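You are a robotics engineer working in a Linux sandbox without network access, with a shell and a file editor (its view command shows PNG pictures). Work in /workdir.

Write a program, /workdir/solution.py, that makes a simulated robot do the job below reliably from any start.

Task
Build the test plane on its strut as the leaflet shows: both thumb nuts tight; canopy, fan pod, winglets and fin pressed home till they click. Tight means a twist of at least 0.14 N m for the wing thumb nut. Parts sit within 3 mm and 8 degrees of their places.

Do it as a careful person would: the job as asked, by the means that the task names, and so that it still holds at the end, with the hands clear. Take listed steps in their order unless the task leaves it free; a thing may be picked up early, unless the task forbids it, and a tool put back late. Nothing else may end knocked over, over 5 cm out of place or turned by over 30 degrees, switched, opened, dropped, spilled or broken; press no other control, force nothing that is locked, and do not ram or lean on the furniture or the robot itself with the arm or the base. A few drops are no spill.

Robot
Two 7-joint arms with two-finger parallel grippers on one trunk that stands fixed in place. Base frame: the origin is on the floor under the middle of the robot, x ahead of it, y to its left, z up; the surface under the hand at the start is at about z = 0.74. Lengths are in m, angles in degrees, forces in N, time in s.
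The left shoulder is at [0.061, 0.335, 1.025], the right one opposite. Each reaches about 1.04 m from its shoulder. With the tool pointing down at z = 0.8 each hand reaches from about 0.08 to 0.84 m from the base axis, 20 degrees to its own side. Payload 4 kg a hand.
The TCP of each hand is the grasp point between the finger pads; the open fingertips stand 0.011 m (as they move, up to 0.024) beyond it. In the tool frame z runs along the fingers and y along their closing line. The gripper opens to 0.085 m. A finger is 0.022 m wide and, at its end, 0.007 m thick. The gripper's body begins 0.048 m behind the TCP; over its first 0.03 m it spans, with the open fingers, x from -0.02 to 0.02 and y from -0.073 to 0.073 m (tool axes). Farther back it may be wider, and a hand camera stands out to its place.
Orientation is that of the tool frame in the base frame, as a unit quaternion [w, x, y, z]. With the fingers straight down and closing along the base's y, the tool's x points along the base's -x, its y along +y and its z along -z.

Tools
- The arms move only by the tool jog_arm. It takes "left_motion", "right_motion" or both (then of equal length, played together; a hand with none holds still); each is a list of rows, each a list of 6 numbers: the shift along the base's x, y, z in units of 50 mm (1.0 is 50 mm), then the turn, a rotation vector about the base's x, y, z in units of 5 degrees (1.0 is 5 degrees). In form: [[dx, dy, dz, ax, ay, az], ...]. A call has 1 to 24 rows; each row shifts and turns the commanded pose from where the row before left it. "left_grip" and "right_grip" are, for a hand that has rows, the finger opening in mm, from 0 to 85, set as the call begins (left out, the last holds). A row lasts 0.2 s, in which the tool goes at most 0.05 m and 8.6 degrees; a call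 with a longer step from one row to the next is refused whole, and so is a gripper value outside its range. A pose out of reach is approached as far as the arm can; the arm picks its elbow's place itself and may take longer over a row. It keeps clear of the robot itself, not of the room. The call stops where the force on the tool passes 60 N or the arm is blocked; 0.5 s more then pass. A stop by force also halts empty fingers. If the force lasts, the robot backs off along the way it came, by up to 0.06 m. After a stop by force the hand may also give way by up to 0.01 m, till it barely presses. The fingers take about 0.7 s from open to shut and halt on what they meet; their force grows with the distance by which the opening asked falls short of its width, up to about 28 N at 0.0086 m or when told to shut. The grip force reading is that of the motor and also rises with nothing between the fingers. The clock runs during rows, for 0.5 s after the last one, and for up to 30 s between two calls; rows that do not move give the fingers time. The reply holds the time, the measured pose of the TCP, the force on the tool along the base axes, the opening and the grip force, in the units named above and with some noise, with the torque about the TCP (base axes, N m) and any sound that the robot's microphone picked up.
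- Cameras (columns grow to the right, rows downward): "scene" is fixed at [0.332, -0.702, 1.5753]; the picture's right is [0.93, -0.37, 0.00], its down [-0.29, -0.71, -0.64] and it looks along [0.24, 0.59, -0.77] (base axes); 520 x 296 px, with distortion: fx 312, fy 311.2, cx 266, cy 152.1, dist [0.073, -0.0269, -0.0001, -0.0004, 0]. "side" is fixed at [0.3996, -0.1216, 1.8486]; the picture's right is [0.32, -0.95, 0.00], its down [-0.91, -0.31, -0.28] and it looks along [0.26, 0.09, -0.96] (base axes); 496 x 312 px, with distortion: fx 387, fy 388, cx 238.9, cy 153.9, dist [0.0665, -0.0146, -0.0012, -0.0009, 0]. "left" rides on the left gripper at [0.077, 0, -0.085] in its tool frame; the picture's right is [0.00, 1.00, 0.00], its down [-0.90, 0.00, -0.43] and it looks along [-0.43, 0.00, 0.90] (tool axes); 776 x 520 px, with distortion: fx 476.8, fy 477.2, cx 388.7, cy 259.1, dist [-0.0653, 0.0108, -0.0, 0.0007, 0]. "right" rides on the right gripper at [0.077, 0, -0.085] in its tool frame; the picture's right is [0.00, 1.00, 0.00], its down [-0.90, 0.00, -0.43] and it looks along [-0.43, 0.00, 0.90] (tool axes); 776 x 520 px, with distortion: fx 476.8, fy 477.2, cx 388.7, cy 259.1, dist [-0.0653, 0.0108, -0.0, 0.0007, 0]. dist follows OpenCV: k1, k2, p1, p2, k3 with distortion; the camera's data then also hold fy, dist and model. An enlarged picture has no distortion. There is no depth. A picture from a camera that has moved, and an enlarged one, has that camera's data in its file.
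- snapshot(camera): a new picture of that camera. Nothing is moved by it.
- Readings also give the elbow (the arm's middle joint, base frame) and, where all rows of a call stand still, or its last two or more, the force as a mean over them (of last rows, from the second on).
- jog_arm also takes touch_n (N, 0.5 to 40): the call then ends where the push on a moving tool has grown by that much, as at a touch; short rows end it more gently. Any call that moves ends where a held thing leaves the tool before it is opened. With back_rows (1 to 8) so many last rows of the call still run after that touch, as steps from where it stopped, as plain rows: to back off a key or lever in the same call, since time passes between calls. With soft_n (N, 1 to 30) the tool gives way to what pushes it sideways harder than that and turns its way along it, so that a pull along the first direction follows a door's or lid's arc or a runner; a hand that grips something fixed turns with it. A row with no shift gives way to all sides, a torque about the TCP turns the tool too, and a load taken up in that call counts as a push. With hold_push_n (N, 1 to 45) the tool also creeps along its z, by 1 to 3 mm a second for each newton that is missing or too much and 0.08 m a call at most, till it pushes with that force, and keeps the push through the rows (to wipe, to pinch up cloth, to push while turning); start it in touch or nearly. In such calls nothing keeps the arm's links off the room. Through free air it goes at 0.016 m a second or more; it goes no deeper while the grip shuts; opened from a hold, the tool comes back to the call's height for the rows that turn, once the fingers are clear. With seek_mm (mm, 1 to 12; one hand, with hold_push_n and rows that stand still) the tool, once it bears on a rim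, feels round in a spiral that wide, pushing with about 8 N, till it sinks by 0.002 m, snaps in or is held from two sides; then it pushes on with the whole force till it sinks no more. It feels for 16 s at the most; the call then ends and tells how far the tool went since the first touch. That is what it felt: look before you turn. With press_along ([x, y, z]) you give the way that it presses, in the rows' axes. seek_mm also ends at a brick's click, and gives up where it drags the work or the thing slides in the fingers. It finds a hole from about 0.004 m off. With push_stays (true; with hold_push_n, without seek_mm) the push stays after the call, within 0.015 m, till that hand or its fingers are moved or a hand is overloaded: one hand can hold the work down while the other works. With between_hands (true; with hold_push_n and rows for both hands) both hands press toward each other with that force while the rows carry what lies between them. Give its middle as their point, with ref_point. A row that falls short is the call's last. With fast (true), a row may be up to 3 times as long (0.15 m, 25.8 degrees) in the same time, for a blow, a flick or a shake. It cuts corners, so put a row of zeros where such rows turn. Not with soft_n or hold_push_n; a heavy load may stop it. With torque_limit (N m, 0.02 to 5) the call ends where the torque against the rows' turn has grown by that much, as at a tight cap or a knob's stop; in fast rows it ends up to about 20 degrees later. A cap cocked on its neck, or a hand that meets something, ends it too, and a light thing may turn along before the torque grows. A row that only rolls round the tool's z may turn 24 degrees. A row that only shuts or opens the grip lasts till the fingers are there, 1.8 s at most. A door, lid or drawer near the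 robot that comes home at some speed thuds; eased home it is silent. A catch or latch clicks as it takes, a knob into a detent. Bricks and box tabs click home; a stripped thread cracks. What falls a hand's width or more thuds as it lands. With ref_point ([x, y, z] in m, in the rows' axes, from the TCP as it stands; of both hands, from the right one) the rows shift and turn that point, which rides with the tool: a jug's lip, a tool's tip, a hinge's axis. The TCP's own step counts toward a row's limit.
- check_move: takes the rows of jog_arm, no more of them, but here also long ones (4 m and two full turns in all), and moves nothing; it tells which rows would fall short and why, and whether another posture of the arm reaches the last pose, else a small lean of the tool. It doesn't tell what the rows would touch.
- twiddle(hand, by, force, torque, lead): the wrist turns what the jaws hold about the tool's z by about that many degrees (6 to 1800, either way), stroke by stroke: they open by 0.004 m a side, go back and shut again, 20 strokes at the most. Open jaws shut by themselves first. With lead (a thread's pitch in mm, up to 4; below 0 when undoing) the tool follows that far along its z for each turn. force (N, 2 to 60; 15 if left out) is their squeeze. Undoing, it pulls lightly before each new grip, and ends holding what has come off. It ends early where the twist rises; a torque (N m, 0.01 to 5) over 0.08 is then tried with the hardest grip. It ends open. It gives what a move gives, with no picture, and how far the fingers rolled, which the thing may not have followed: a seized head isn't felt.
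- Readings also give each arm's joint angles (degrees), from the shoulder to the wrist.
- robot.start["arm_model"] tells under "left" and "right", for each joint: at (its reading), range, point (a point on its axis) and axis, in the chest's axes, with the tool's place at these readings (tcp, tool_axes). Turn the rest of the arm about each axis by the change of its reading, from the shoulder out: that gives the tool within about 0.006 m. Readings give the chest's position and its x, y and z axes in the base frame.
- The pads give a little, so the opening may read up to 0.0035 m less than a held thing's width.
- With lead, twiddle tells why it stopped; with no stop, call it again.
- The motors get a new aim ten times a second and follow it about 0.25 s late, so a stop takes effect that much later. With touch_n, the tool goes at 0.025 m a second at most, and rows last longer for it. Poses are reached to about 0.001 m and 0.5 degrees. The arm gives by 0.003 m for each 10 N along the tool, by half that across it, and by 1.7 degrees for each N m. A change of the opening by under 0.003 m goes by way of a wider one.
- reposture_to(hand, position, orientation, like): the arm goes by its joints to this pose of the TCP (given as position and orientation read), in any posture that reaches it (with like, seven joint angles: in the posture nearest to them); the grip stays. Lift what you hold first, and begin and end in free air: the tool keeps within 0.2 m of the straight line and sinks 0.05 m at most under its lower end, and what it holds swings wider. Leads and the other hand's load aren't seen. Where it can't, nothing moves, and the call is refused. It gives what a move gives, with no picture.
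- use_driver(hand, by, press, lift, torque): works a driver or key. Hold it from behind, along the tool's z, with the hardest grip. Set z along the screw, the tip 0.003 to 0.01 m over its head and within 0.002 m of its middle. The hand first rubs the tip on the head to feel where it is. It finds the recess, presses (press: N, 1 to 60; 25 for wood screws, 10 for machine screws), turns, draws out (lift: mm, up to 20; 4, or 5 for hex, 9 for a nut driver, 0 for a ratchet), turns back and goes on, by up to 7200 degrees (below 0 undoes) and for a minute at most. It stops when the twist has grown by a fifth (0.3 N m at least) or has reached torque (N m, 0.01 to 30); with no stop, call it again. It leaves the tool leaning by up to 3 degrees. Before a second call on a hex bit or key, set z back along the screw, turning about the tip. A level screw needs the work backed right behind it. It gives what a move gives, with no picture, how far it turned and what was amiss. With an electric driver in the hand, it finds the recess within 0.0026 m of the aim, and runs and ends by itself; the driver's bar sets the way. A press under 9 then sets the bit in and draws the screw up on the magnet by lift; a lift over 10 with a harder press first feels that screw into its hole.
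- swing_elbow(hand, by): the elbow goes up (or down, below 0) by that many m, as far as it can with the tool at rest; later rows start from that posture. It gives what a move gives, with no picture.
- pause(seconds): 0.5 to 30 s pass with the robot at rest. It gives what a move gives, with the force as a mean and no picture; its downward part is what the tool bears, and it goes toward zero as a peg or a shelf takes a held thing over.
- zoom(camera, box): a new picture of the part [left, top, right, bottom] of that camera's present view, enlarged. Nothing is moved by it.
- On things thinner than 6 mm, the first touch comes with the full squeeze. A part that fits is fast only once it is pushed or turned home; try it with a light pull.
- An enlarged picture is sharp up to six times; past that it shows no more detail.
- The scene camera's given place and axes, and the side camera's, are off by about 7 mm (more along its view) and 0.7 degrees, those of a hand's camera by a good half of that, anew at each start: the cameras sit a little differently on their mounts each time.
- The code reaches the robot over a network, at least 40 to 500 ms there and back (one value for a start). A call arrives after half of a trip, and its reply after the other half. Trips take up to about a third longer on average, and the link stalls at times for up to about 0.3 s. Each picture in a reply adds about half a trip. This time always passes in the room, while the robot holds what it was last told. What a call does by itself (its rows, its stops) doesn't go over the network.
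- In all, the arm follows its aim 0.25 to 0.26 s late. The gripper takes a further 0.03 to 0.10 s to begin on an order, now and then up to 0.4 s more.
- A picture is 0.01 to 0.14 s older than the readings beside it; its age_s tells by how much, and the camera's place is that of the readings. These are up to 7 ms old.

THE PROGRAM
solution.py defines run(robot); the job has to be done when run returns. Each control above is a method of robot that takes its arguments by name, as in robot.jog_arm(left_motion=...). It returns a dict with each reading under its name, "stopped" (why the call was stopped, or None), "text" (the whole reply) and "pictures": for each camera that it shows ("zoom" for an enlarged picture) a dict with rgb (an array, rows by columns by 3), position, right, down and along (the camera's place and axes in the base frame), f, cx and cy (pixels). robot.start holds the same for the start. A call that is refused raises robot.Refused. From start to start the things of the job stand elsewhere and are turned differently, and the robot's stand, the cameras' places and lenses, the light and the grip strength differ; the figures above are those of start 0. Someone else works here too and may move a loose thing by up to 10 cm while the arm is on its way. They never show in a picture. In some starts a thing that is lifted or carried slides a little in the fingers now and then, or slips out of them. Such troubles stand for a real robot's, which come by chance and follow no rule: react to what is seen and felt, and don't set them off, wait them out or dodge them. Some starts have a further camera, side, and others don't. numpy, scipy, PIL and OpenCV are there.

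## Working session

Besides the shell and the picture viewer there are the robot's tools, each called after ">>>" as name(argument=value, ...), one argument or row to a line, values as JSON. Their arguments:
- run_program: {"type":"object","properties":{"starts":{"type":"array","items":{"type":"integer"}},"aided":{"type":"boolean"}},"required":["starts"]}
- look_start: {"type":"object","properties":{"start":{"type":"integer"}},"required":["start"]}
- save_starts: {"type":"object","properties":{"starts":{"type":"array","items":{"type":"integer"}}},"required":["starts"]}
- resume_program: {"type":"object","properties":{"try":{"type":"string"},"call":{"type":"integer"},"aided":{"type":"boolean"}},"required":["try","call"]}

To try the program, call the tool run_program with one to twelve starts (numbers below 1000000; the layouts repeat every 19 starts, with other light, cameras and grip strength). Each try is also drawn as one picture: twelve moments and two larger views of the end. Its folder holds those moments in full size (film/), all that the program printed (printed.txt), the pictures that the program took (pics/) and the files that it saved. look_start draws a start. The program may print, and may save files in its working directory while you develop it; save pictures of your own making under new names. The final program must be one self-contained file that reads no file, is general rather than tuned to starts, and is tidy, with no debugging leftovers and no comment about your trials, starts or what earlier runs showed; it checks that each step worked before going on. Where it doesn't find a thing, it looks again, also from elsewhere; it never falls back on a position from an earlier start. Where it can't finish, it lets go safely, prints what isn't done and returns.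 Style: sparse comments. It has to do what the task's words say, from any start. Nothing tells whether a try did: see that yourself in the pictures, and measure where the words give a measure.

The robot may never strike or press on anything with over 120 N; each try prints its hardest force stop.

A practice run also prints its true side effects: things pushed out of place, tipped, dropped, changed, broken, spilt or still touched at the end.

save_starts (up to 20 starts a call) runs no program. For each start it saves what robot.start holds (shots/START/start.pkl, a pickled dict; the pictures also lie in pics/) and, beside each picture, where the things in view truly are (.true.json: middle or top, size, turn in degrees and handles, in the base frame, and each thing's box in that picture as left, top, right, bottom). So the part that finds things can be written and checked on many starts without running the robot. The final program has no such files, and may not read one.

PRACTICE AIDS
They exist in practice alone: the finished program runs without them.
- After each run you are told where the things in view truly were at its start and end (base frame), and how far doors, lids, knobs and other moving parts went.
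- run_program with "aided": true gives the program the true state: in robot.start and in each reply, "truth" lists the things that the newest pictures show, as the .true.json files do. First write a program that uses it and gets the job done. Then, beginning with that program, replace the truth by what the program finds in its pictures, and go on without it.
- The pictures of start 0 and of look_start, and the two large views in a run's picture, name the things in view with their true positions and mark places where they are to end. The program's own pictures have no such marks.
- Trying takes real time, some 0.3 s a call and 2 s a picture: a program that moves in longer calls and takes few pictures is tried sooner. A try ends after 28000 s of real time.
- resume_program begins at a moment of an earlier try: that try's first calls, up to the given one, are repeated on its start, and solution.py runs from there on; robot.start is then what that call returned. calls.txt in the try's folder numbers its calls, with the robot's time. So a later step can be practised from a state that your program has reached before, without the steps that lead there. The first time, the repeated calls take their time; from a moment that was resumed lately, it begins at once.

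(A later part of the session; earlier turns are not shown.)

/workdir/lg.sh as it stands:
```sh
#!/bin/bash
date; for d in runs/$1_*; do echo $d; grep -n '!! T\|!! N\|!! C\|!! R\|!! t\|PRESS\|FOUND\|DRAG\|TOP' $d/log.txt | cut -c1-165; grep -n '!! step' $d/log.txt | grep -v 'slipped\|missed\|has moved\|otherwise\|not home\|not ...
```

>>> run_program(
  starts=[102,116,117,118,119,120,121,122,123,124],
  aided=true,
)

```text
start 102: the program ran to its end; ended at 1257 s after 556 calls; force stops 0; side effects: none; picture: runs/045_start102/film.png
truly, at the start (base frame, m): nose weight middle [0.724, -0.563, 0.751], turned 15.0 degrees; flight battery middle [0.599, -0.507, 0.755], turned 41.0 degrees; receiver middle [0.527, -0.279, 0.755], turned 83.0 degrees; tail servo middle [0.713, -0.211, 0.755], turned -1.0 degrees; tail servo middle [0.706, -0.303, 0.755], turned 84.0 degrees; main wing middle [0.675, 0.155, 0.766], turned -90.0 degrees; tailplane middle [0.649, 0.258, 0.756], turned -93.0 degrees; aerial middle [0.765, -0.385, 0.776], turned -90.0 degrees; canopy middle [0.415, -0.043, 0.752], turned 137.0 degrees; fan pod middle [0.513, -0.529, 0.763], turned -102.0 degrees; tail fin middle [0.635, -0.387, 0.779], turned -90.0 degrees; wing thumb nut middle [0.561, -0.091, 0.746], turned -27.0 degrees; wing thumb nut middle [0.77, -0.17, 0.746], turned 55.0 degrees; winglet middle [0.68, -0.388, 0.77], turned -90.0 degrees; winglet middle [0.723, -0.388, 0.77], turned -90.0 degrees
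truly, at the end (base frame, m): nose weight middle [0.675, 0.017, 0.824], turned 90.0 degrees; flight battery middle [0.675, -0.017, 0.821], turned 90.0 degrees; receiver middle [0.675, -0.051, 0.821], turned 90.0 degrees; tail servo middle [0.675, -0.166, 0.82], turned -90.0 degrees; tail servo middle [0.675, -0.201, 0.82], turned -90.0 degrees; main wing middle [0.675, -0.11, 0.831], turned -89.0 degrees; tailplane middle [0.675, -0.29, 0.822], turned -91.0 degrees; aerial middle [0.675, -0.226, 0.838], turned -90.0 degrees; canopy middle [0.675, -0.017, 0.832], turned -90.0 degrees; fan pod middle [0.675, -0.108, 0.857], turned -89.0 degrees; tail fin middle [0.675, -0.292, 0.847], turned -91.0 degrees; wing thumb nut middle [0.637, -0.106, 0.835], turned 46.0 degrees; wing thumb nut middle [0.713, -0.106, 0.835], turned -43.0 degrees; winglet middle [0.535, -0.115, 0.843], turned -89.0 degrees; winglet middle [0.817, -0.111, 0.843], turned -90.0 degrees; leaflet middle [0.966, -0.119, 0.873], turned -91.0 degrees
The test plane is built.
sim time 1256.6 calls 556 pictures 89 cpu 86

start 116: the program ran to its end; ended at 1146 s after 536 calls; force stops 0; side effects: none; picture: runs/045_start116/film.png
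truly, at the start (base frame, m): nose weight middle [0.757, 0.115, 0.751], turned -5.0 degrees; flight battery middle [0.601, 0.069, 0.755], turned -9.0 degrees; receiver middle [0.727, 0.057, 0.755], turned 129.0 degrees; tail servo middle [0.356, 0.082, 0.755], turned -99.0 degrees; tail servo middle [0.498, 0.296, 0.755], turned -128.0 degrees; main wing middle [0.471, 0.498, 0.752], turned 127.0 degrees; tailplane middle [0.667, 0.771, 0.753], turned -64.0 degrees; aerial middle [0.715, 0.165, 0.776], turned -90.0 degrees; canopy middle [0.7, 0.555, 0.752], turned -87.0 degrees; fan pod middle [0.512, -0.006, 0.763], turned -36.0 degrees; tail fin middle [0.585, 0.163, 0.779], turned -90.0 degrees; wing thumb nut middle [0.727, 0.275, 0.746], turned 143.0 degrees; wing thumb nut middle [0.662, 0.314, 0.746], turned 157.0 degrees; winglet middle [0.63, 0.161, 0.77], turned -90.0 degrees; winglet middle [0.673, 0.161, 0.77], turned -90.0 degrees; scanner base middle [0.6, -0.48, 0.767], turned -90.0 degrees
truly, at the end (base frame, m): nose weight middle [0.625, 0.566, 0.824], turned -90.0 degrees; flight battery middle [0.625, 0.533, 0.821], turned -89.0 degrees; receiver middle [0.625, 0.499, 0.821], turned 90.0 degrees; tail servo middle [0.625, 0.348, 0.82], turned -90.0 degrees; tail servo middle [0.625, 0.384, 0.82], turned -90.0 degrees; main wing middle [0.625, 0.441, 0.831], turned -90.0 degrees; tailplane middle [0.625, 0.26, 0.822], turned -90.0 degrees; aerial middle [0.625, 0.323, 0.838], turned -90.0 degrees; canopy middle [0.625, 0.533, 0.832], turned -90.0 degrees; fan pod middle [0.625, 0.443, 0.857], turned -90.0 degrees; tail fin middle [0.625, 0.258, 0.847], turned -90.0 degrees; wing thumb nut middle [0.663, 0.444, 0.835], turned -174.0 degrees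; wing thumb nut middle [0.587, 0.444, 0.835], turned -18.0 degrees; winglet middle [0.484, 0.437, 0.843], turned -90.0 degrees; winglet middle [0.766, 0.438, 0.843], turned -90.0 degrees; leaflet middle [0.904, 0.43, 0.873], turned -90.0 degrees
The test plane is built.
sim time 1146.0 calls 536 pictures 91 cpu 98

start 117: the program ran to its end; ended at 946 s after 405 calls; force stops 0; side effects: none; picture: runs/045_start117/film.png
truly, at the start (base frame, m): nose weight middle [0.555, -0.209, 0.751], turned -5.0 degrees; flight battery middle [0.524, -0.057, 0.755], turned -173.0 degrees; receiver middle [0.458, -0.477, 0.755], turned 34.0 degrees; tail servo middle [0.556, -0.111, 0.755], turned -76.0 degrees; tail servo middle [0.516, -0.212, 0.755], turned -111.0 degrees; main wing middle [0.625, 0.255, 0.766], turned -90.0 degrees; tailplane middle [0.533, 0.373, 0.742], turned -60.0 degrees; aerial middle [0.715, -0.285, 0.776], turned -90.0 degrees; canopy middle [0.461, 0.089, 0.752], turned 19.0 degrees; fan pod middle [0.713, -0.498, 0.763], turned -30.0 degrees; tail fin middle [0.585, -0.287, 0.779], turned -90.0 degrees; wing thumb nut middle [0.516, 0.024, 0.746], turned 139.0 degrees; wing thumb nut middle [0.628, -0.381, 0.746], turned 120.0 degrees; winglet middle [0.63, -0.288, 0.77], turned -90.0 degrees; winglet middle [0.673, -0.288, 0.77], turned -90.0 degrees; sensor board middle [0.55, -0.715, 0.761], turned -90.0 degrees
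truly, at the end (base frame, m): nose weight middle [0.625, 0.117, 0.824], turned -91.0 degrees; flight battery middle [0.625, 0.083, 0.821], turned -89.0 degrees; tail servo middle [0.625, -0.101, 0.82], turned -90.0 degrees; tail servo middle [0.625, -0.065, 0.82], turned -90.0 degrees; main wing middle [0.625, -0.01, 0.831], turned -90.0 degrees; tailplane middle [0.625, -0.19, 0.822], turned -90.0 degrees; aerial middle [0.625, -0.126, 0.838], turned -90.0 degrees; canopy middle [0.625, 0.083, 0.832], turned -90.0 degrees; fan pod middle [0.625, -0.008, 0.857], turned -90.0 degrees; tail fin middle [0.625, -0.192, 0.847], turned -90.0 degrees; wing thumb nut middle [0.663, -0.006, 0.835], turned -167.0 degrees; wing thumb nut middle [0.587, -0.006, 0.835], turned -176.0 degrees; winglet middle [0.484, -0.012, 0.843], turned -91.0 degrees; winglet middle [0.766, -0.014, 0.843], turned -90.0 degrees; leaflet middle [0.859, -0.107, 0.873], turned -84.0 degrees
The test plane is built.
sim time 945.4 calls 405 pictures 66 cpu 40

start 118: the program ran to its end; ended at 2661 s after 1018 calls; force stops 0; side effects: none; picture: runs/045_start118/film.png
truly, at the start (base frame, m): nose weight middle [0.446, -0.179, 0.751], turned 57.0 degrees; flight battery middle [0.49, -0.522, 0.755], turned 28.0 degrees; receiver middle [0.7, -0.283, 0.755], turned -97.0 degrees; tail servo middle [0.817, -0.436, 0.755], turned 69.0 degrees; tail servo middle [0.483, -0.239, 0.755], turned 88.0 degrees; main wing middle [0.625, 0.155, 0.766], turned -90.0 degrees; tailplane middle [0.674, 0.285, 0.742], turned -89.0 degrees; aerial middle [0.715, -0.385, 0.776], turned -90.0 degrees; canopy middle [0.44, 0.038, 0.752], turned -39.0 degrees; fan pod middle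 [0.523, -0.055, 0.763], turned -112.0 degrees; tail fin middle [0.585, -0.387, 0.779], turned -90.0 degrees; wing thumb nut middle [0.537, -0.124, 0.746], turned -143.0 degrees; wing thumb nut middle [0.714, -0.005, 0.746], turned 172.0 degrees; winglet middle [0.63, -0.388, 0.77], turned -90.0 degrees; winglet middle [0.673, -0.388, 0.77], turned -90.0 degrees
truly, at the end (base frame, m): nose weight middle [0.625, 0.017, 0.824], turned 90.0 degrees; flight battery middle [0.625, -0.018, 0.821], turned 90.0 degrees; receiver middle [0.625, -0.051, 0.821], turned 90.0 degrees; tail servo middle [0.817, -0.436, 0.755], turned 69.0 degrees; tail servo middle [0.625, -0.166, 0.82], turned -90.0 degrees; main wing middle [0.625, 0.155, 0.766], turned -90.0 degrees; tailplane middle [0.674, 0.285, 0.742], turned -89.0 degrees; aerial middle [0.715, -0.385, 0.776], turned -90.0 degrees; canopy middle [0.44, 0.038, 0.752], turned -39.0 degrees; fan pod middle [0.523, -0.055, 0.763], turned -112.0 degrees; tail fin middle [0.585, -0.387, 0.779], turned -90.0 degrees; wing thumb nut middle [0.537, -0.124, 0.746], turned -143.0 degrees; wing thumb nut middle [0.714, -0.005, 0.746], turned 172.0 degrees; winglet middle [0.63, -0.388, 0.77], turned -90.0 degrees; winglet middle [0.673, -0.388, 0.77], turned -90.0 degrees; leaflet middle [0.879, -0.14, 0.873], turned -91.0 degrees
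stopped on purpose
sim time 2660.3 calls 1011 pictures 243 cpu 608

start 119: the program ran to its end; ended at 1191 s after 536 calls; force stops 0; side effects: none; picture: runs/045_start119/film.png
truly, at the start (base frame, m): nose weight middle [0.707, -0.116, 0.751], turned 133.0 degrees; flight battery middle [0.748, -0.025, 0.755], turned -73.0 degrees; receiver middle [0.645, -0.126, 0.755], turned -30.0 degrees; tail servo middle [0.556, -0.325, 0.755], turned 93.0 degrees; tail servo middle [0.653, -0.315, 0.755], turned 83.0 degrees; main wing middle [0.542, 0.312, 0.761], turned 98.0 degrees; tailplane middle [0.562, 0.442, 0.742], turned -75.0 degrees; aerial middle [0.765, -0.185, 0.776], turned -90.0 degrees; canopy middle [0.576, -0.008, 0.752], turned 57.0 degrees; fan pod middle [0.498, -0.269, 0.763], turned -74.0 degrees; tail fin middle [0.635, -0.187, 0.779], turned -90.0 degrees; wing thumb nut middle [0.404, -0.169, 0.746], turned -173.0 degrees; wing thumb nut middle [0.719, 0.187, 0.746], turned 112.0 degrees; winglet middle [0.68, -0.188, 0.77], turned -90.0 degrees; winglet middle [0.723, -0.188, 0.77], turned -90.0 degrees
truly, at the end (base frame, m): flight battery middle [0.675, 0.182, 0.821], turned -90.0 degrees; receiver middle [0.675, 0.149, 0.821], turned -90.0 degrees; tail servo middle [0.675, 0.035, 0.82], turned -90.0 degrees; tail servo middle [0.675, -0.002, 0.82], turned -90.0 degrees; main wing middle [0.676, 0.091, 0.831], turned -90.0 degrees; tailplane middle [0.675, -0.09, 0.822], turned -90.0 degrees; aerial middle [0.675, -0.027, 0.838], turned -73.0 degrees; canopy middle [0.675, 0.183, 0.832], turned -90.0 degrees; fan pod middle [0.676, 0.093, 0.857], turned -90.0 degrees; tail fin middle [0.675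, -0.092, 0.847], turned -90.0 degrees; wing thumb nut middle [0.637, 0.094, 0.835], turned -104.0 degrees; wing thumb nut middle [0.713, 0.094, 0.835], turned -73.0 degrees; winglet middle [0.817, 0.088, 0.843], turned -89.0 degrees; winglet middle [0.535, 0.087, 0.843], turned -90.0 degrees; leaflet middle [0.935, 0.212, 0.873], turned -96.0 degrees
The test plane is built.
sim time 1190.3 calls 534 pictures 83 cpu 71

start 120: the program ran to its end; ended at 1268 s after 512 calls; force stops 0; side effects: none; picture: runs/045_start120/film.png
truly, at the start (base frame, m): nose weight middle [0.402, -0.315, 0.751], turned 10.0 degrees; flight battery middle [0.525, -0.148, 0.755], turned 48.0 degrees; receiver middle [0.675, -0.426, 0.755], turned 171.0 degrees; tail servo middle [0.513, -0.315, 0.755], turned 91.0 degrees; tail servo middle [0.709, -0.56, 0.755], turned -45.0 degrees; main wing middle [0.508, 0.074, 0.752], turned -164.0 degrees; tailplane middle [0.632, 0.334, 0.742], turned -103.0 degrees; aerial middle [0.765, -0.335, 0.776], turned -90.0 degrees; canopy middle [0.559, -0.233, 0.752], turned -176.0 degrees; fan pod middle [0.52, -0.397, 0.763], turned -130.0 degrees; tail fin middle [0.635, -0.337, 0.779], turned -90.0 degrees; wing thumb nut middle [0.596, -0.122, 0.746], turned -11.0 degrees; wing thumb nut middle [0.778, -0.253, 0.746], turned 36.0 degrees; winglet middle [0.68, -0.338, 0.77], turned -90.0 degrees; winglet middle [0.723, -0.338, 0.77], turned -90.0 degrees
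truly, at the end (base frame, m): nose weight middle [0.675, 0.067, 0.824], turned 90.0 degrees; flight battery middle [0.675, 0.033, 0.821], turned 89.0 degrees; receiver middle [0.675, -0.001, 0.821], turned 90.0 degrees; tail servo middle [0.675, -0.115, 0.82], turned -90.0 degrees; tail servo middle [0.675, -0.152, 0.82], turned -90.0 degrees; main wing middle [0.676, -0.059, 0.831], turned -90.0 degrees; tailplane middle [0.675, -0.239, 0.822], turned -90.0 degrees; aerial middle [0.675, -0.177, 0.838], turned -90.0 degrees; canopy middle [0.675, 0.033, 0.832], turned -90.0 degrees; fan pod middle [0.676, -0.057, 0.857], turned -90.0 degrees; tail fin middle [0.675, -0.242, 0.847], turned -90.0 degrees; wing thumb nut middle [0.713, -0.056, 0.835], turned -74.0 degrees; wing thumb nut middle [0.637, -0.056, 0.835], turned 138.0 degrees; winglet middle [0.817, -0.063, 0.843], turned -90.0 degrees; winglet middle [0.535, -0.062, 0.843], turned -90.0 degrees; leaflet middle [0.882, 0.036, 0.873], turned -92.0 degrees
The test plane is built.
sim time 1266.8 calls 512 pictures 85 cpu 82

start 121: the program ran to its end; ended at 974 s after 465 calls; force stops 0; side effects: none; picture: runs/045_start121/film.png
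truly, at the start (base frame, m): nose weight middle [0.724, -0.563, 0.751], turned 15.0 degrees; flight battery middle [0.599, -0.507, 0.755], turned 41.0 degrees; receiver middle [0.527, -0.279, 0.755], turned 83.0 degrees; tail servo middle [0.713, -0.211, 0.755], turned -1.0 degrees; tail servo middle [0.706, -0.303, 0.755], turned 84.0 degrees; main wing middle [0.675, 0.155, 0.766], turned -90.0 degrees; tailplane middle [0.649, 0.258, 0.756], turned -93.0 degrees; aerial middle [0.765, -0.385, 0.776], turned -90.0 degrees; canopy middle [0.415, -0.043, 0.752], turned 137.0 degrees; fan pod middle [0.513, -0.529, 0.763], turned -102.0 degrees; tail fin middle [0.635, -0.387, 0.779], turned -90.0 degrees; wing thumb nut middle [0.561, -0.091, 0.746], turned -27.0 degrees; wing thumb nut middle [0.77, -0.17, 0.746], turned 55.0 degrees; winglet middle [0.68, -0.388, 0.77], turned -90.0 degrees; winglet middle [0.723, -0.388, 0.77], turned -90.0 degrees
truly, at the end (base frame, m): nose weight middle [0.675, 0.017, 0.824], turned -90.0 degrees; flight battery middle [0.675, -0.017, 0.821], turned 90.0 degrees; receiver middle [0.675, -0.051, 0.821], turned 90.0 degrees; tail servo middle [0.675, -0.166, 0.82], turned -90.0 degrees; tail servo middle [0.675, -0.201, 0.82], turned -90.0 degrees; main wing middle [0.676, -0.109, 0.831], turned -90.0 degrees; tailplane middle [0.675, -0.29, 0.822], turned -90.0 degrees; aerial middle [0.675, -0.227, 0.838], turned -90.0 degrees; canopy middle [0.675, -0.017, 0.832], turned -90.0 degrees; fan pod middle [0.676, -0.107, 0.857], turned -90.0 degrees; tail fin middle [0.675, -0.292, 0.847], turned -90.0 degrees; wing thumb nut middle [0.637, -0.106, 0.835], turned 52.0 degrees; wing thumb nut middle [0.713, -0.106, 0.835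], turned -41.0 degrees; winglet middle [0.535, -0.113, 0.843], turned -90.0 degrees; winglet middle [0.817, -0.113, 0.843], turned -90.0 degrees; leaflet middle [0.966, -0.119, 0.873], turned -91.0 degrees
The test plane is built.
sim time 974.2 calls 465 pictures 76 cpu 56

start 122: the program ran to its end; ended at 1174 s after 505 calls; force stops 0; side effects: none; picture: runs/045_start122/film.png
truly, at the start (base frame, m): nose weight middle [0.861, -0.191, 0.751], turned 38.0 degrees; flight battery middle [0.444, -0.424, 0.755], turned 86.0 degrees; receiver middle [0.546, -0.383, 0.755], turned 43.0 degrees; tail servo middle [0.453, -0.11, 0.755], turned -81.0 degrees; tail servo middle [0.645, -0.42, 0.755], turned 66.0 degrees; main wing middle [0.718, 0.181, 0.76], turned 1.0 degrees; tailplane middle [0.574, 0.364, 0.75], turned -98.0 degrees; aerial middle [0.715, -0.235, 0.776], turned -90.0 degrees; canopy middle [0.451, 0.16, 0.752], turned 180.0 degrees; fan pod middle [0.398, -0.126, 0.763], turned -107.0 degrees; tail fin middle [0.585, -0.237, 0.779], turned -90.0 degrees; wing thumb nut middle [0.505, -0.122, 0.746], turned 107.0 degrees; wing thumb nut middle [0.485, 0.095, 0.746], turned 96.0 degrees; winglet middle [0.63, -0.239, 0.77], turned -90.0 degrees; winglet middle [0.673, -0.239, 0.77], turned -90.0 degrees
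truly, at the end (base frame, m): nose weight middle [0.625, 0.167, 0.824], turned 90.0 degrees; flight battery middle [0.625, 0.133, 0.821], turned 90.0 degrees; receiver middle [0.625, 0.099, 0.821], turned 90.0 degrees; tail servo middle [0.625, -0.016, 0.82], turned -90.0 degrees; tail servo middle [0.625, -0.052, 0.82], turned -90.0 degrees; main wing middle [0.624, 0.041, 0.831], turned -90.0 degrees; tailplane middle [0.625, -0.14, 0.822], turned -90.0 degrees; aerial middle [0.625, -0.077, 0.838], turned -90.0 degrees; canopy middle [0.625, 0.133, 0.832], turned -90.0 degrees; fan pod middle [0.624, 0.043, 0.857], turned -90.0 degrees; tail fin middle [0.625, -0.142, 0.847], turned -90.0 degrees; wing thumb nut middle [0.663, 0.044, 0.835], turned -153.0 degrees; wing thumb nut middle [0.587, 0.044, 0.835], turned -171.0 degrees; winglet middle [0.765, 0.037, 0.843], turned -90.0 degrees; winglet middle [0.483, 0.037, 0.843], turned -90.0 degrees; leaflet middle [0.879, 0.091, 0.873], turned -86.0 degrees
The test plane is built.
sim time 1173.5 calls 505 pictures 83 cpu 70

start 123: the program ran to its end; ended at 1519 s after 603 calls; force stops 0; side effects: none; picture: runs/045_start123/film.png
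truly, at the start (base frame, m): nose weight middle [0.66, -0.319, 0.751], turned 7.0 degrees; flight battery middle [0.727, -0.011, 0.755], turned -115.0 degrees; receiver middle [0.578, -0.312, 0.755], turned -128.0 degrees; tail servo middle [0.762, -0.196, 0.755], turned -129.0 degrees; tail servo middle [0.37, 0.013, 0.755], turned -72.0 degrees; main wing middle [0.625, 0.405, 0.766], turned -90.0 degrees; tailplane middle [0.649, 0.544, 0.742], turned -117.0 degrees; aerial middle [0.715, -0.135, 0.776], turned -90.0 degrees; canopy middle [0.479, 0.024, 0.752], turned -33.0 degrees; fan pod middle [0.516, 0.248, 0.763], turned -57.0 degrees; tail fin middle [0.585, -0.137, 0.779], turned -90.0 degrees; wing thumb nut middle [0.373, -0.139, 0.746], turned -109.0 degrees; wing thumb nut middle [0.728, 0.196, 0.746], turned 90.0 degrees; winglet middle [0.63, -0.139, 0.77], turned -90.0 degrees; winglet middle [0.673, -0.139, 0.77], turned -90.0 degrees
truly, at the end (base frame, m): nose weight middle [0.625, 0.267, 0.824], turned 90.0 degrees; flight battery middle [0.625, 0.232, 0.821], turned -90.0 degrees; receiver middle [0.625, 0.198, 0.821], turned 90.0 degrees; tail servo middle [0.625, 0.048, 0.82], turned -89.0 degrees; tail servo middle [0.625, 0.084, 0.82], turned -90.0 degrees; main wing middle [0.625, 0.14, 0.831], turned -90.0 degrees; tailplane middle [0.625, -0.04, 0.822], turned -90.0 degrees; aerial middle [0.625, 0.023, 0.838], turned -121.0 degrees; canopy middle [0.625, 0.233, 0.832], turned -90.0 degrees; fan pod middle [0.625, 0.142, 0.857], turned -90.0 degrees; tail fin middle [0.625, -0.042, 0.847], turned -90.0 degrees; wing thumb nut middle [0.663, 0.144, 0.835], turned -67.0 degrees; wing thumb nut middle [0.587, 0.144, 0.835],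 turned 158.0 degrees; winglet middle [0.766, 0.137, 0.843], turned -90.0 degrees; winglet middle [0.484, 0.137, 0.843], turned -90.0 degrees; leaflet middle [0.897, 0.144, 0.873], turned -87.0 degrees
The test plane is built.
sim time 1518.2 calls 603 pictures 96 cpu 210

start 124: the program ran to its end; ended at 891 s after 400 calls; force stops 0; side effects: none; picture: runs/045_start124/film.png
truly, at the start (base frame, m): nose weight middle [0.718, -0.301, 0.751], turned -71.0 degrees; flight battery middle [0.384, -0.16, 0.755], turned -47.0 degrees; receiver middle [0.745, -0.365, 0.755], turned 5.0 degrees; tail servo middle [0.759, -0.108, 0.755], turned 36.0 degrees; tail servo middle [0.376, -0.299, 0.755], turned -105.0 degrees; main wing middle [0.67, 0.201, 0.752], turned 130.0 degrees; tailplane middle [0.511, 0.409, 0.742], turned -67.0 degrees; aerial middle [0.715, -0.235, 0.776], turned -90.0 degrees; canopy middle [0.387, 0.165, 0.752], turned 107.0 degrees; fan pod middle [0.557, -0.079, 0.763], turned 139.0 degrees; tail fin middle [0.585, -0.237, 0.779], turned -90.0 degrees; wing thumb nut middle [0.649, -0.169, 0.746], turned -138.0 degrees; wing thumb nut middle [0.798, -0.305, 0.746], turned 34.0 degrees; winglet middle [0.63, -0.238, 0.77], turned -90.0 degrees; winglet middle [0.673, -0.238, 0.77], turned -90.0 degrees
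truly, at the end (base frame, m): nose weight middle [0.625, 0.167, 0.824], turned 90.0 degrees; flight battery middle [0.625, 0.133, 0.821], turned -90.0 degrees; receiver middle [0.625, 0.099, 0.821], turned 91.0 degrees; tail servo middle [0.625, -0.052, 0.82], turned -90.0 degrees; tail servo middle [0.625, -0.016, 0.82], turned -90.0 degrees; main wing middle [0.626, 0.04, 0.831], turned -90.0 degrees; tailplane middle [0.625, -0.14, 0.822], turned -90.0 degrees; aerial middle [0.625, -0.076, 0.838], turned -90.0 degrees; canopy middle [0.625, 0.133, 0.832], turned -90.0 degrees; fan pod middle [0.626, 0.042, 0.857], turned -90.0 degrees; tail fin middle [0.625, -0.142, 0.847], turned -90.0 degrees; wing thumb nut middle [0.663, 0.044, 0.835], turned 120.0 degrees; wing thumb nut middle [0.587, 0.044, 0.835], turned 161.0 degrees; winglet middle [0.485, 0.036, 0.843], turned -90.0 degrees; winglet middle [0.767, 0.036, 0.843], turned -90.0 degrees; leaflet middle [0.904, 0.03, 0.873], turned -90.0 degrees
The test plane is built.
sim time 890.5 calls 400 pictures 63 cpu 48
```

```bash
cd /workdir && ./lg.sh 045 | cut -c1-200 | head -120
```

```text
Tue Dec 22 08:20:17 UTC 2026
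runs/045_start102
90:!! TROUBLE a part slipped out of the fingers
108:== FOUND nose weight [ 630.6 -563.   751.2] up [-0. -0.  1.] tilt 0 score 0.88 alike 0.80 4.9s true ([0.63, -0.563, 0.751], -119.0, 90)
386:!! TROUBLE a part slipped out of the fingers
406:== FOUND tailplane [ 517.7 -220.8  742.3] up [0. 0. 1.] tilt 0 score 0.69 alike 0.97 5.4s true ([0.518, -0.221, 0.742], -168.0, 0)
790:== PRESS
runs/045_start116
242:!! TROUBLE a part slipped out of the fingers
262:== FOUND canopy [440.2 366.5 751.3] up [-0. -0.  1.] tilt 0 score 0.94 alike 0.93 5.4s true ([0.44, 0.367, 0.752], -173.0, 0)
301:== DRAG tailplane left [666.3 772.2 751.5] [116.4 -33.4   0. ] to [616.3 685.6 751.5] [116.4 -33.4   0. ] tool [719.6 827.3 766.3] [180.  30. 180.]
325:!! NOT IDENTIFIED tailplane [532.3 614.1 748. ] up [0. 0. 1.] tilt 0 score 0.06 alike 0.41 3.2s true ([0.665, 0.711, 0.742], -37.0, 0)
338:== FOUND tailplane [665.1 710.7 742.7] up [-0.  0.  1.] tilt 0 score 0.63 alike 0.95 5.3s true ([0.665, 0.711, 0.742], -37.0, 0)
436:== FOUND wing [426.6 537.1 751.6] up [-0.  0.  1.] tilt 0 score 0.69 alike 0.96 8.3s true ([0.427, 0.537, 0.752], 126.0, 0)
494:!! TROUBLE a part slipped out of the fingers
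521:!! NOT SITS thumb nut False ([0.54, 0.356, 0.746], -153.0, 0)
522:!! NOT DONE thumb nut
539:== FOUND thumb nut [539.9 356.5 745.8] up [ 0. -0.  1.] tilt 0 score 0.77 alike 0.92 6.7s true ([0.54, 0.356, 0.746], -153.0, 0)
790:== PRESS
runs/045_start117
runs/045_start118
98:!! NOT IDENTIFIED servo [664.9 245.1 749.1] up [0. 0. 1.] tilt 0 score 0.04 alike 0.33 4.9s true ([0.483, -0.239, 0.755], 88.0, 0)
112:!! NOT IDENTIFIED servo [585.1 244.9 749.3] up [0. 0. 1.] tilt 0 score 0.04 alike 0.32 4.7s true ([0.483, -0.239, 0.755], 88.0, 0)
125:!! NOT IDENTIFIED servo [632.4 227.9 836.3] up [0. 0. 1.] tilt 0 score 0.14 alike 0.10 1.1s true ([0.483, -0.239, 0.755], 88.0, 0)
155:!! NOT IDENTIFIED servo [666.4 244.6 746.1] up [0. 0. 1.] tilt 0 score 0.02 alike 0.34 4.6s true ([0.483, -0.239, 0.755], 88.0, 0)
187:!! NOT IDENTIFIED servo [812.3  68.5 760.5] up [0. 0. 1.] tilt 0 score 0.19 alike 0.32 3.5s true ([0.483, -0.239, 0.755], 88.0, 0)
199:!! NOT IDENTIFIED servo [ 624.5 -167.2  820.6] up [0. 0. 1.] tilt 0 score 0.07 alike 0.31 2.4s true ([0.483, -0.239, 0.755], 88.0, 0)
224:!! NOT IDENTIFIED servo [584.4 245.6 746.6] up [0. 0. 1.] tilt 0 score 0.02 alike 0.32 4.6s true ([0.483, -0.239, 0.755], 88.0, 0)
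312:!! TROUBLE a part slipped out of the fingers
331:== FOUND battery [ 491.  -548.1  751.7] up [0. 1. 0.] tilt 90 score 0.87 alike 0.98 5.3s true ([0.491, -0.547, 0.751], 30.0, 90)
335:== TOP True [0. 1. 0.] ([0.491, -0.547, 0.751], 30.0, 90)
346:!! REFUSED reposture_to {'like': [-15.496348557511284, 28.40833872959954, 0.0, 130.94605434090266, 113.2709196189044, -71.93471684110314, -20.939811785778915], '
435:!! TROUBLE a part slipped out of the fingers
462:!! NOT SITS servo False ([0.713, -0.289, 0.746], 39.0, 90)
463:!! NOT DONE servo
495:== FOUND servo [ 713.3 -289.7  746.3] up [ 0. -1. -0.] tilt 90 score 0.78 alike 0.78 6.9s true ([0.713, -0.289, 0.746], 39.0, 90)
508:!! TROUBLE a part slipped out of the fingers
528:== FOUND servo [ 364.1 -111.2  746.4] up [ 0. -1. -0.] tilt 90 score 0.81 alike 0.82 7.7s true ([0.364, -0.11, 0.746], 170.0, 90)
540:!! TROUBLE a part slipped out of the fingers
561:== FOUND servo [ 436.4 -376.6  746. ] up [ 0.  1. -0.] tilt 90 score 0.70 alike 0.83 7.8s true ([0.436, -0.376, 0.746], 109.0, 90)
598:!! REFUSED reposture_to {'like': [-1.1486058718176233, 42.12288474362983, 0.0, 96.57329173486512, 129.13425234828875, -89.53879538225556, -34.39600705262637], 'h
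599:!! REFUSED reposture_to {'like': [-1.1486058718176233, 42.12288474362983, 0.0, 96.57329173486512, -50.865747651711246, 89.53879538225556, 145.60399294737363], 'h
610:!! TROUBLE the right arm refuses: it found no way there; nothing moved
623:!! REFUSED reposture_to {'like': [-8.371132632204594, 30.546251256544355, 0.0, 125.12569215479776, 108.17265935127372, -70.68663437743902, -25.586663210408545], 
624:!! REFUSED reposture_to {'like': [-8.371132632204594, 30.546251256544355, 0.0, 125.12569215479776, -71.82734064872628, 70.68663437743902, 154.41333678959143], 'h
635:!! TROUBLE the right arm refuses: it found no way there; nothing moved
648:!! REFUSED reposture_to {'like': [-27.332225729490283, 29.387592841418368, 0.0, 128.23904140312496, 97.66597211816364, -65.99215602258089, -24.597225397598777], 
649:!! REFUSED reposture_to {'like': [-27.332225729490283, 29.387592841418368, 0.0, 128.23904140312496, -82.33402788183636, 65.9921560225809, 155.40277460240122], 'h
660:!! TROUBLE the right arm refuses: it found no way there; nothing moved
750:!! NOT IDENTIFIED servo [665.2 245.1 749.4] up [0. 0. 1.] tilt 0 score 0.03 alike 0.33 5.1s true ([0.625, -0.166, 0.82], -90.0, 0)
764:!! NOT IDENTIFIED servo [585.4 244.9 749.7] up [0. 0. 1.] tilt 0 score 0.02 alike 0.32 8.2s true ([0.625, -0.166, 0.82], -90.0, 0)
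782:!! NOT IDENTIFIED servo [632.8 227.9 836.2] up [0. 0. 1.] tilt 0 score 0.08 alike 0.00 1.2s true ([0.625, -0.166, 0.82], -90.0, 0)
815:!! NOT IDENTIFIED servo [666.2 244.8 746.7] up [0. 0. 1.] tilt 0 score 0.03 alike 0.34 5.8s true ([0.625, -0.166, 0.82], -90.0, 0)
842:!! NOT IDENTIFIED servo [811.9  69.7 762.2] up [0. 0. 1.] tilt 0 score 0.15 alike 0.30 4.8s true ([0.625, -0.166, 0.82], -90.0, 0)
860:!! NOT IDENTIFIED servo [795.6  53.6 758.3] up [0. 0. 1.] tilt 0 score 0.15 alike 0.28 6.1s true ([0.625, -0.166, 0.82], -90.0, 0)
887:!! NOT IDENTIFIED servo [584.5 245.3 747. ] up [0. 0. 1.] tilt 0 score 0.02 alike 0.32 6.8s true ([0.625, -0.166, 0.82], -90.0, 0)
971:!! NOT IDENTIFIED servo [665.4 245.3 749.6] up [0. 0. 1.] tilt 0 score 0.04 alike 0.33 6.5s true ([0.625, -0.166, 0.82], -90.0, 0)
984:!! NOT IDENTIFIED servo [585.4 244.6 750.1] up [0. 0. 1.] tilt 0 score 0.02 alike 0.32 6.4s true ([0.625, -0.166, 0.82], -90.0, 0)
997:!! NOT IDENTIFIED servo [632.9 227.9 836.3] up [0. 0. 1.] tilt 0 score 0.13 alike 0.10 1.8s true ([0.625, -0.166, 0.82], -90.0, 0)
1027:!! NOT IDENTIFIED servo [667.  245.4 745.6] up [0. 0. 1.] tilt 0 score 0.05 alike 0.35 6.1s true ([0.625, -0.166, 0.82], -90.0, 0)
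1054:!! NOT IDENTIFIED servo [812.4  70.5 763.4] up [0. 0. 1.] tilt 0 score 0.14 alike 0.29 3.9s true ([0.625, -0.166, 0.82], -90.0, 0)
1071:!! NOT IDENTIFIED servo [796.3  53.6 757.4] up [0. 0. 1.] tilt 0 score 0.16 alike 0.28 5.2s true ([0.625, -0.166, 0.82], -90.0, 0)
1099:!! NOT IDENTIFIED servo [584.6 244.8 747.5] up [0. 0. 1.] tilt 0 score 0.04 alike 0.32 6.2s true ([0.625, -0.166, 0.82], -90.0, 0)
1187:!! NOT IDENTIFIED servo [665.1 245.2 749.5] up [0. 0. 1.] tilt 0 score 0.04 alike 0.33 4.4s true ([0.625, -0.166, 0.82], -90.0, 0)
1200:!! NOT IDENTIFIED servo [585.3 244.5 749.8] up [0. 0. 1.] tilt 0 score 0.03 alike 0.32 4.5s true ([0.625, -0.166, 0.82], -90.0, 0)
1213:!! NOT IDENTIFIED servo [632.5 227.8 836.7] up [0. 0. 1.] tilt 0 score 0.13 alike 0.10 1.2s true ([0.625, -0.166, 0.82], -90.0, 0)
1243:!! NOT IDENTIFIED servo [666.7 244.8 745.9] up [0. 0. 1.] tilt 0 score 0.02 alike 0.34 4.6s true ([0.625, -0.166, 0.82], -90.0, 0)
1257:== FOUND servo [ 625.3 -196.9  818.5] up [0.72 0.01 0.7 ] tilt 46 score 0.71 alike 0.00 4.6s true ([0.625, -0.166, 0.82], -90.0, 0)
1283:!! NOT SITS servo False ([0.625, -0.166, 0.82], -90.0, 0)
1284:!! NOT DONE servo
1306:!! NOT IDENTIFIED servo [ 625.3 -202.6  821.4] up [0. 0. 1.] tilt 0 score 0.10 alike 0.33 2.6s true ([0.625, -0.166, 0.82], -90.0, 0)
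1325:!! NOT IDENTIFIED servo [ 807.6 -161.1  797.4] up [0. 0. 1.] tilt 0 score 0.11 alike 0.25 2.1s true ([0.625, -0.166, 0.82], -90.0, 0)
1338:!! NOT IDENTIFIED servo [ 792.7 -153.2  816.2] up [0. 0. 1.] tilt 0 score 0.28 alike 0.19 2.1s true ([0.625, -0.166, 0.82], -90.0, 0)
1362:!! NOT IDENTIFIED servo [ 798.1 -120.5  761.1] up [0. 0. 1.] tilt 0 score 0.24 alike 0.20 2.2s true ([0.625, -0.166, 0.82], -90.0, 0)
1374:!! NOT IDENTIFIED servo [ 809.1 -161.1  796.9] up [0. 0. 1.] tilt 0 score 0.11 alike 0.25 2.3s true ([0.625, -0.166, 0.82], -90.0, 0)
1394:!! NOT IDENTIFIED servo [665.3 245.4 748.1] up [0. 0. 1.] tilt 0 score 0.03 alike 0.33 4.5s true ([0.625, -0.166, 0.82], -90.0, 0)
1408:!! NOT IDENTIFIED servo [585.2 244.8 749.1] up [0. 0. 1.] tilt 0 score 0.04 alike 0.32 6.6s true ([0.625, -0.166, 0.82], -90.0, 0)
1421:!! NOT IDENTIFIED servo [632.6 227.9 835.5] up [0. 0. 1.] tilt 0 score 0.10 alike 0.10 1.1s true ([0.625, -0.166, 0.82], -90.0, 0)
1450:!! NOT IDENTIFIED servo [666.6 244.8 745.7] up [0. 0. 1.] tilt 0 score 0.02 alike 0.34 4.3s true ([0.625, -0.166, 0.82], -90.0, 0)
1480:!! NOT IDENTIFIED servo [813.5  69.1 760.8] up [0. 0. 1.] tilt 0 score 0.15 alike 0.30 3.3s true ([0.625, -0.166, 0.82], -90.0, 0)
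1500:!! NOT IDENTIFIED servo [796.1  53.4 757.8] up [0. 0. 1.] tilt 0 score 0.16 alike 0.28 3.6s true ([0.625, -0.166, 0.82], -90.0, 0)
1527:!! NOT IDENTIFIED servo [584.7 245.1 747.1] up [0. 0. 1.] tilt 0 score 0.02 alike 0.32 4.3s true ([0.625, -0.166, 0.82], -90.0, 0)
611:!! step the right arm refuses: it found no way there; nothing moved
636:!! step the right arm refuses: it found no way there; nothing moved
661:!! step the right arm refuses: it found no way there; nothing moved
939:!! step the servo is not to be found
1152:!! step the servo is not to be found
1258:!! step no way to take the servo
1588:!! step the servo is not to be found
runs/045_start119
654:!! TROUBLE a part slipped out of the fingers
679:!! NOT SITS fan pod False ([0.501, 0.014, 0.751], -39.0, 65)
680:!! NOT DONE fan pod
720:== FOUND fan pod [500.6  13.9 752.1] up [ 0.   -0.89  0.45] tilt 63 score 0.88 alike 0.94 13.2s true ([0.501, 0.014, 0.751], -39.0, 65)
731:!! REFUSED reposture_to {'like': [-20.737891748934352, 27.2394873336898, 0.0, 134.23953167873708, 89.73925535757701, -63.444400005151834, -20.51707219249903], 'h
744:!! TROUBLE the left hand does not get there
757:!! REFUSED reposture_to {'like': [14.334943418795545, 34.05296273610928, -0.0, 116.0717787866408, 91.03986185167389, -61.43011408084257, -33.33386674743102], 'ha
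745:!! step the left hand does not get there
runs/045_start120
361:!! TROUBLE a part slipped out of the fingers
389:!! NOT IDENTIFIED wing [675.   66.1 866.1] up [0. 0. 1.] tilt 0 score 0.08 alike 0.01 4.0s true ([0.499, 0.069, 0.752], -162.0, 0)
405:!! NOT IDENTIFIED wing [ 290.1 -419.3  822.4] up [0. 0. 1.] tilt 0 score 0.03 alike 0.05 2.8s true ([0.499, 0.069, 0.752], -162.0, 0)
425:== FOUND wing [498.8  69.2 751.5] up [-0. -0.  1.] tilt 0 score 0.73 alike 0.95 9.2s true ([0.499, 0.069, 0.752], -162.0, 0)
758:!! TROUBLE a part slipped out of the fingers
runs/045_start121
77:!! TROUBLE the fingers missed the nose weight
94:== FOUND nose weight [ 671.1 -559.4  751. ] up [-0.  0.  1.] tilt 0 score 0.76 alike 0.88 4.6s true ([0.671, -0.558, 0.751], 12.0, 0)
runs/045_start122
118:!! TROUBLE a part slipped out of the fingers
137:== FOUND battery [ 517.  -353.6  751.6] up [ 0. -1.  0.] tilt 90 score 0.85 alike 0.99 5.3s true ([0.517, -0.354, 0.751], 18.0, 90)
143:== TOP True [ 0.  1. -0.] ([0.517, -0.354, 0.751], 18.0, 90)
339:== DRAG tailplane left [573.4 365.5 748.6] [ 82.5 -22.9  -0. ] to [479.4 399.7 748.6] [ 82.5 -22.9  -0. ] tool [654.7 335.  765.9] [  0.   0. 180.]
368:== FOUND tailplane [526.7 366.6 743.4] up [ 0. -0.  1.] tilt 0 score 0.93 alike 0.96 4.8s true ([0.527, 0.366, 0.742], -96.0, 0)
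492:!! TROUBLE a part slipped out of the fingers
517:== FOUND thumb nut [ 503.9 -119.6  745.9] up [0. 0. 1.] tilt 0 score 0.84 alike 0.94 3.7s true ([0.504, -0.12, 0.746], 133.0, 0)
runs/045_start123
549:!! TROUBLE a part slipped out of the fingers
572:== FOUND winglet [ 740.2 -183.8  742.3] up [-0.  1.  0.] tilt 90 score 0.82 alike 0.96 6.6s true ([0.741, -0.183, 0.742], 142.0, 90)
611:!! TROUBLE a part slipped out of the fingers
633:== FOUND winglet [ 744.6 -178.6  742.4] up [ 0.  1. -0.] tilt 90 score 0.81 alike 0.96 6.9s true ([0.745, -0.178, 0.742], 164.0, 90)
```

```bash
cd /workdir && grep -n "recognise\|picture\|state" runs/045_start118/log.txt | head -70 | cut -c1-200
```

```text
2:#2 picture v002 wide
4:#4 picture v004 wide
8:#8 picture v008 wide
10:#10 picture v010 wide
12:#12 picture v012 wide
14:#14 picture v014 wide
17:#17 picture v017 wide
20:#20 picture v020 wide
23:#23 picture v023 wide
27:#26 picture v026 wide
29:#28 picture v028 wide
32:#31 picture v031 wide
35:#34 picture v034 wide
38:#37 picture v037 wide
41:#40 picture v040 wide
52:  recognise wing 15 () {} [625.1 158.8 754.3] [90.  -1.9  0. ] 1.3s
53:  recognise tailplane 15 () {} [673.8 284.8 741.5] [91.1 -9.9 -1.2] 0.3s
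54:  recognise canopy 15 () {} [440.1  38.2 740. ] [-39.6  -0.   -0. ] 0.3s
55:  recognise battery 15 () {} [ 489.8 -523.8  740. ] [29.6  0.  -0. ] 0.6s
56:  recognise fan pod 15 () {} [522.6 -55.2 740.1] [68.5 -0.  -0. ] 0.4s
57:  recognise servo 15 () {} [ 483.1 -239.8  740.4] [-94.1   0.   -0. ] 2.2s
58:  recognise servo 15 () {} False 1.6s
59:  recognise receiver 15 () {} [ 700.2 -283.7  740. ] [82.9 -0.   0. ] 0.3s
60:  recognise nose weight 15 () {} [ 445.9 -179.3  740. ] [55.2  0.   0. ] 0.4s
61:  recognise thumb nut 15 () {} [ 537.2 -124.3  740. ] [0. 0. 0.] 0.3s
62:  recognise thumb nut 15 () {} [714.5  -5.1 740. ] [-0. -0.  0.] 0.2s
63:-- state 40
67:#44 picture v044 wide
70:#46 picture v046 wide
74:#48 picture v048 wide
78:#51 picture v051 wide
84:#53 picture v053 wide
90:#57 picture v057 zoom
95:#62 picture v062 zoom
104:#67 picture v067 zoom
109:#72 picture v072 zoom
118:#77 picture v077 zoom
122:#81 picture v081 zoom
128:#84 picture v084 wide
139:#91 picture v091 wide
147:#97 picture v097 zoom
152:#102 picture v102 zoom
161:#106 picture v106 wide
168:#109 picture v109 wide
175:#114 picture v114 zoom
179:#118 picture v118 zoom
184:#123 picture v123 zoom
191:#126 picture v126 zoom
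196:#131 picture v131 zoom
202:#134 picture v134 wide
209:#137 picture v137 wide
216:#142 picture v142 zoom
221:#147 picture v147 zoom
228:#151 picture v151 wide
234:#154 picture v154 wide
238:#156 picture v156 wide
242:#159 picture v159 wide
247:#163 picture v163 wide
251:#166 picture v166 wide
256:#169 picture v169 wide
260:#172 picture v172 wide
267:#175 picture v175 wide
270:#177 picture v177 wide
276:#181 picture v181 zoom
285:#188 picture v188 zoom
292:#193 picture v193 zoom
301:-- state 193
305:#196 picture v196 zoom
314:-- state 200
318:#204 picture v204 wide
```

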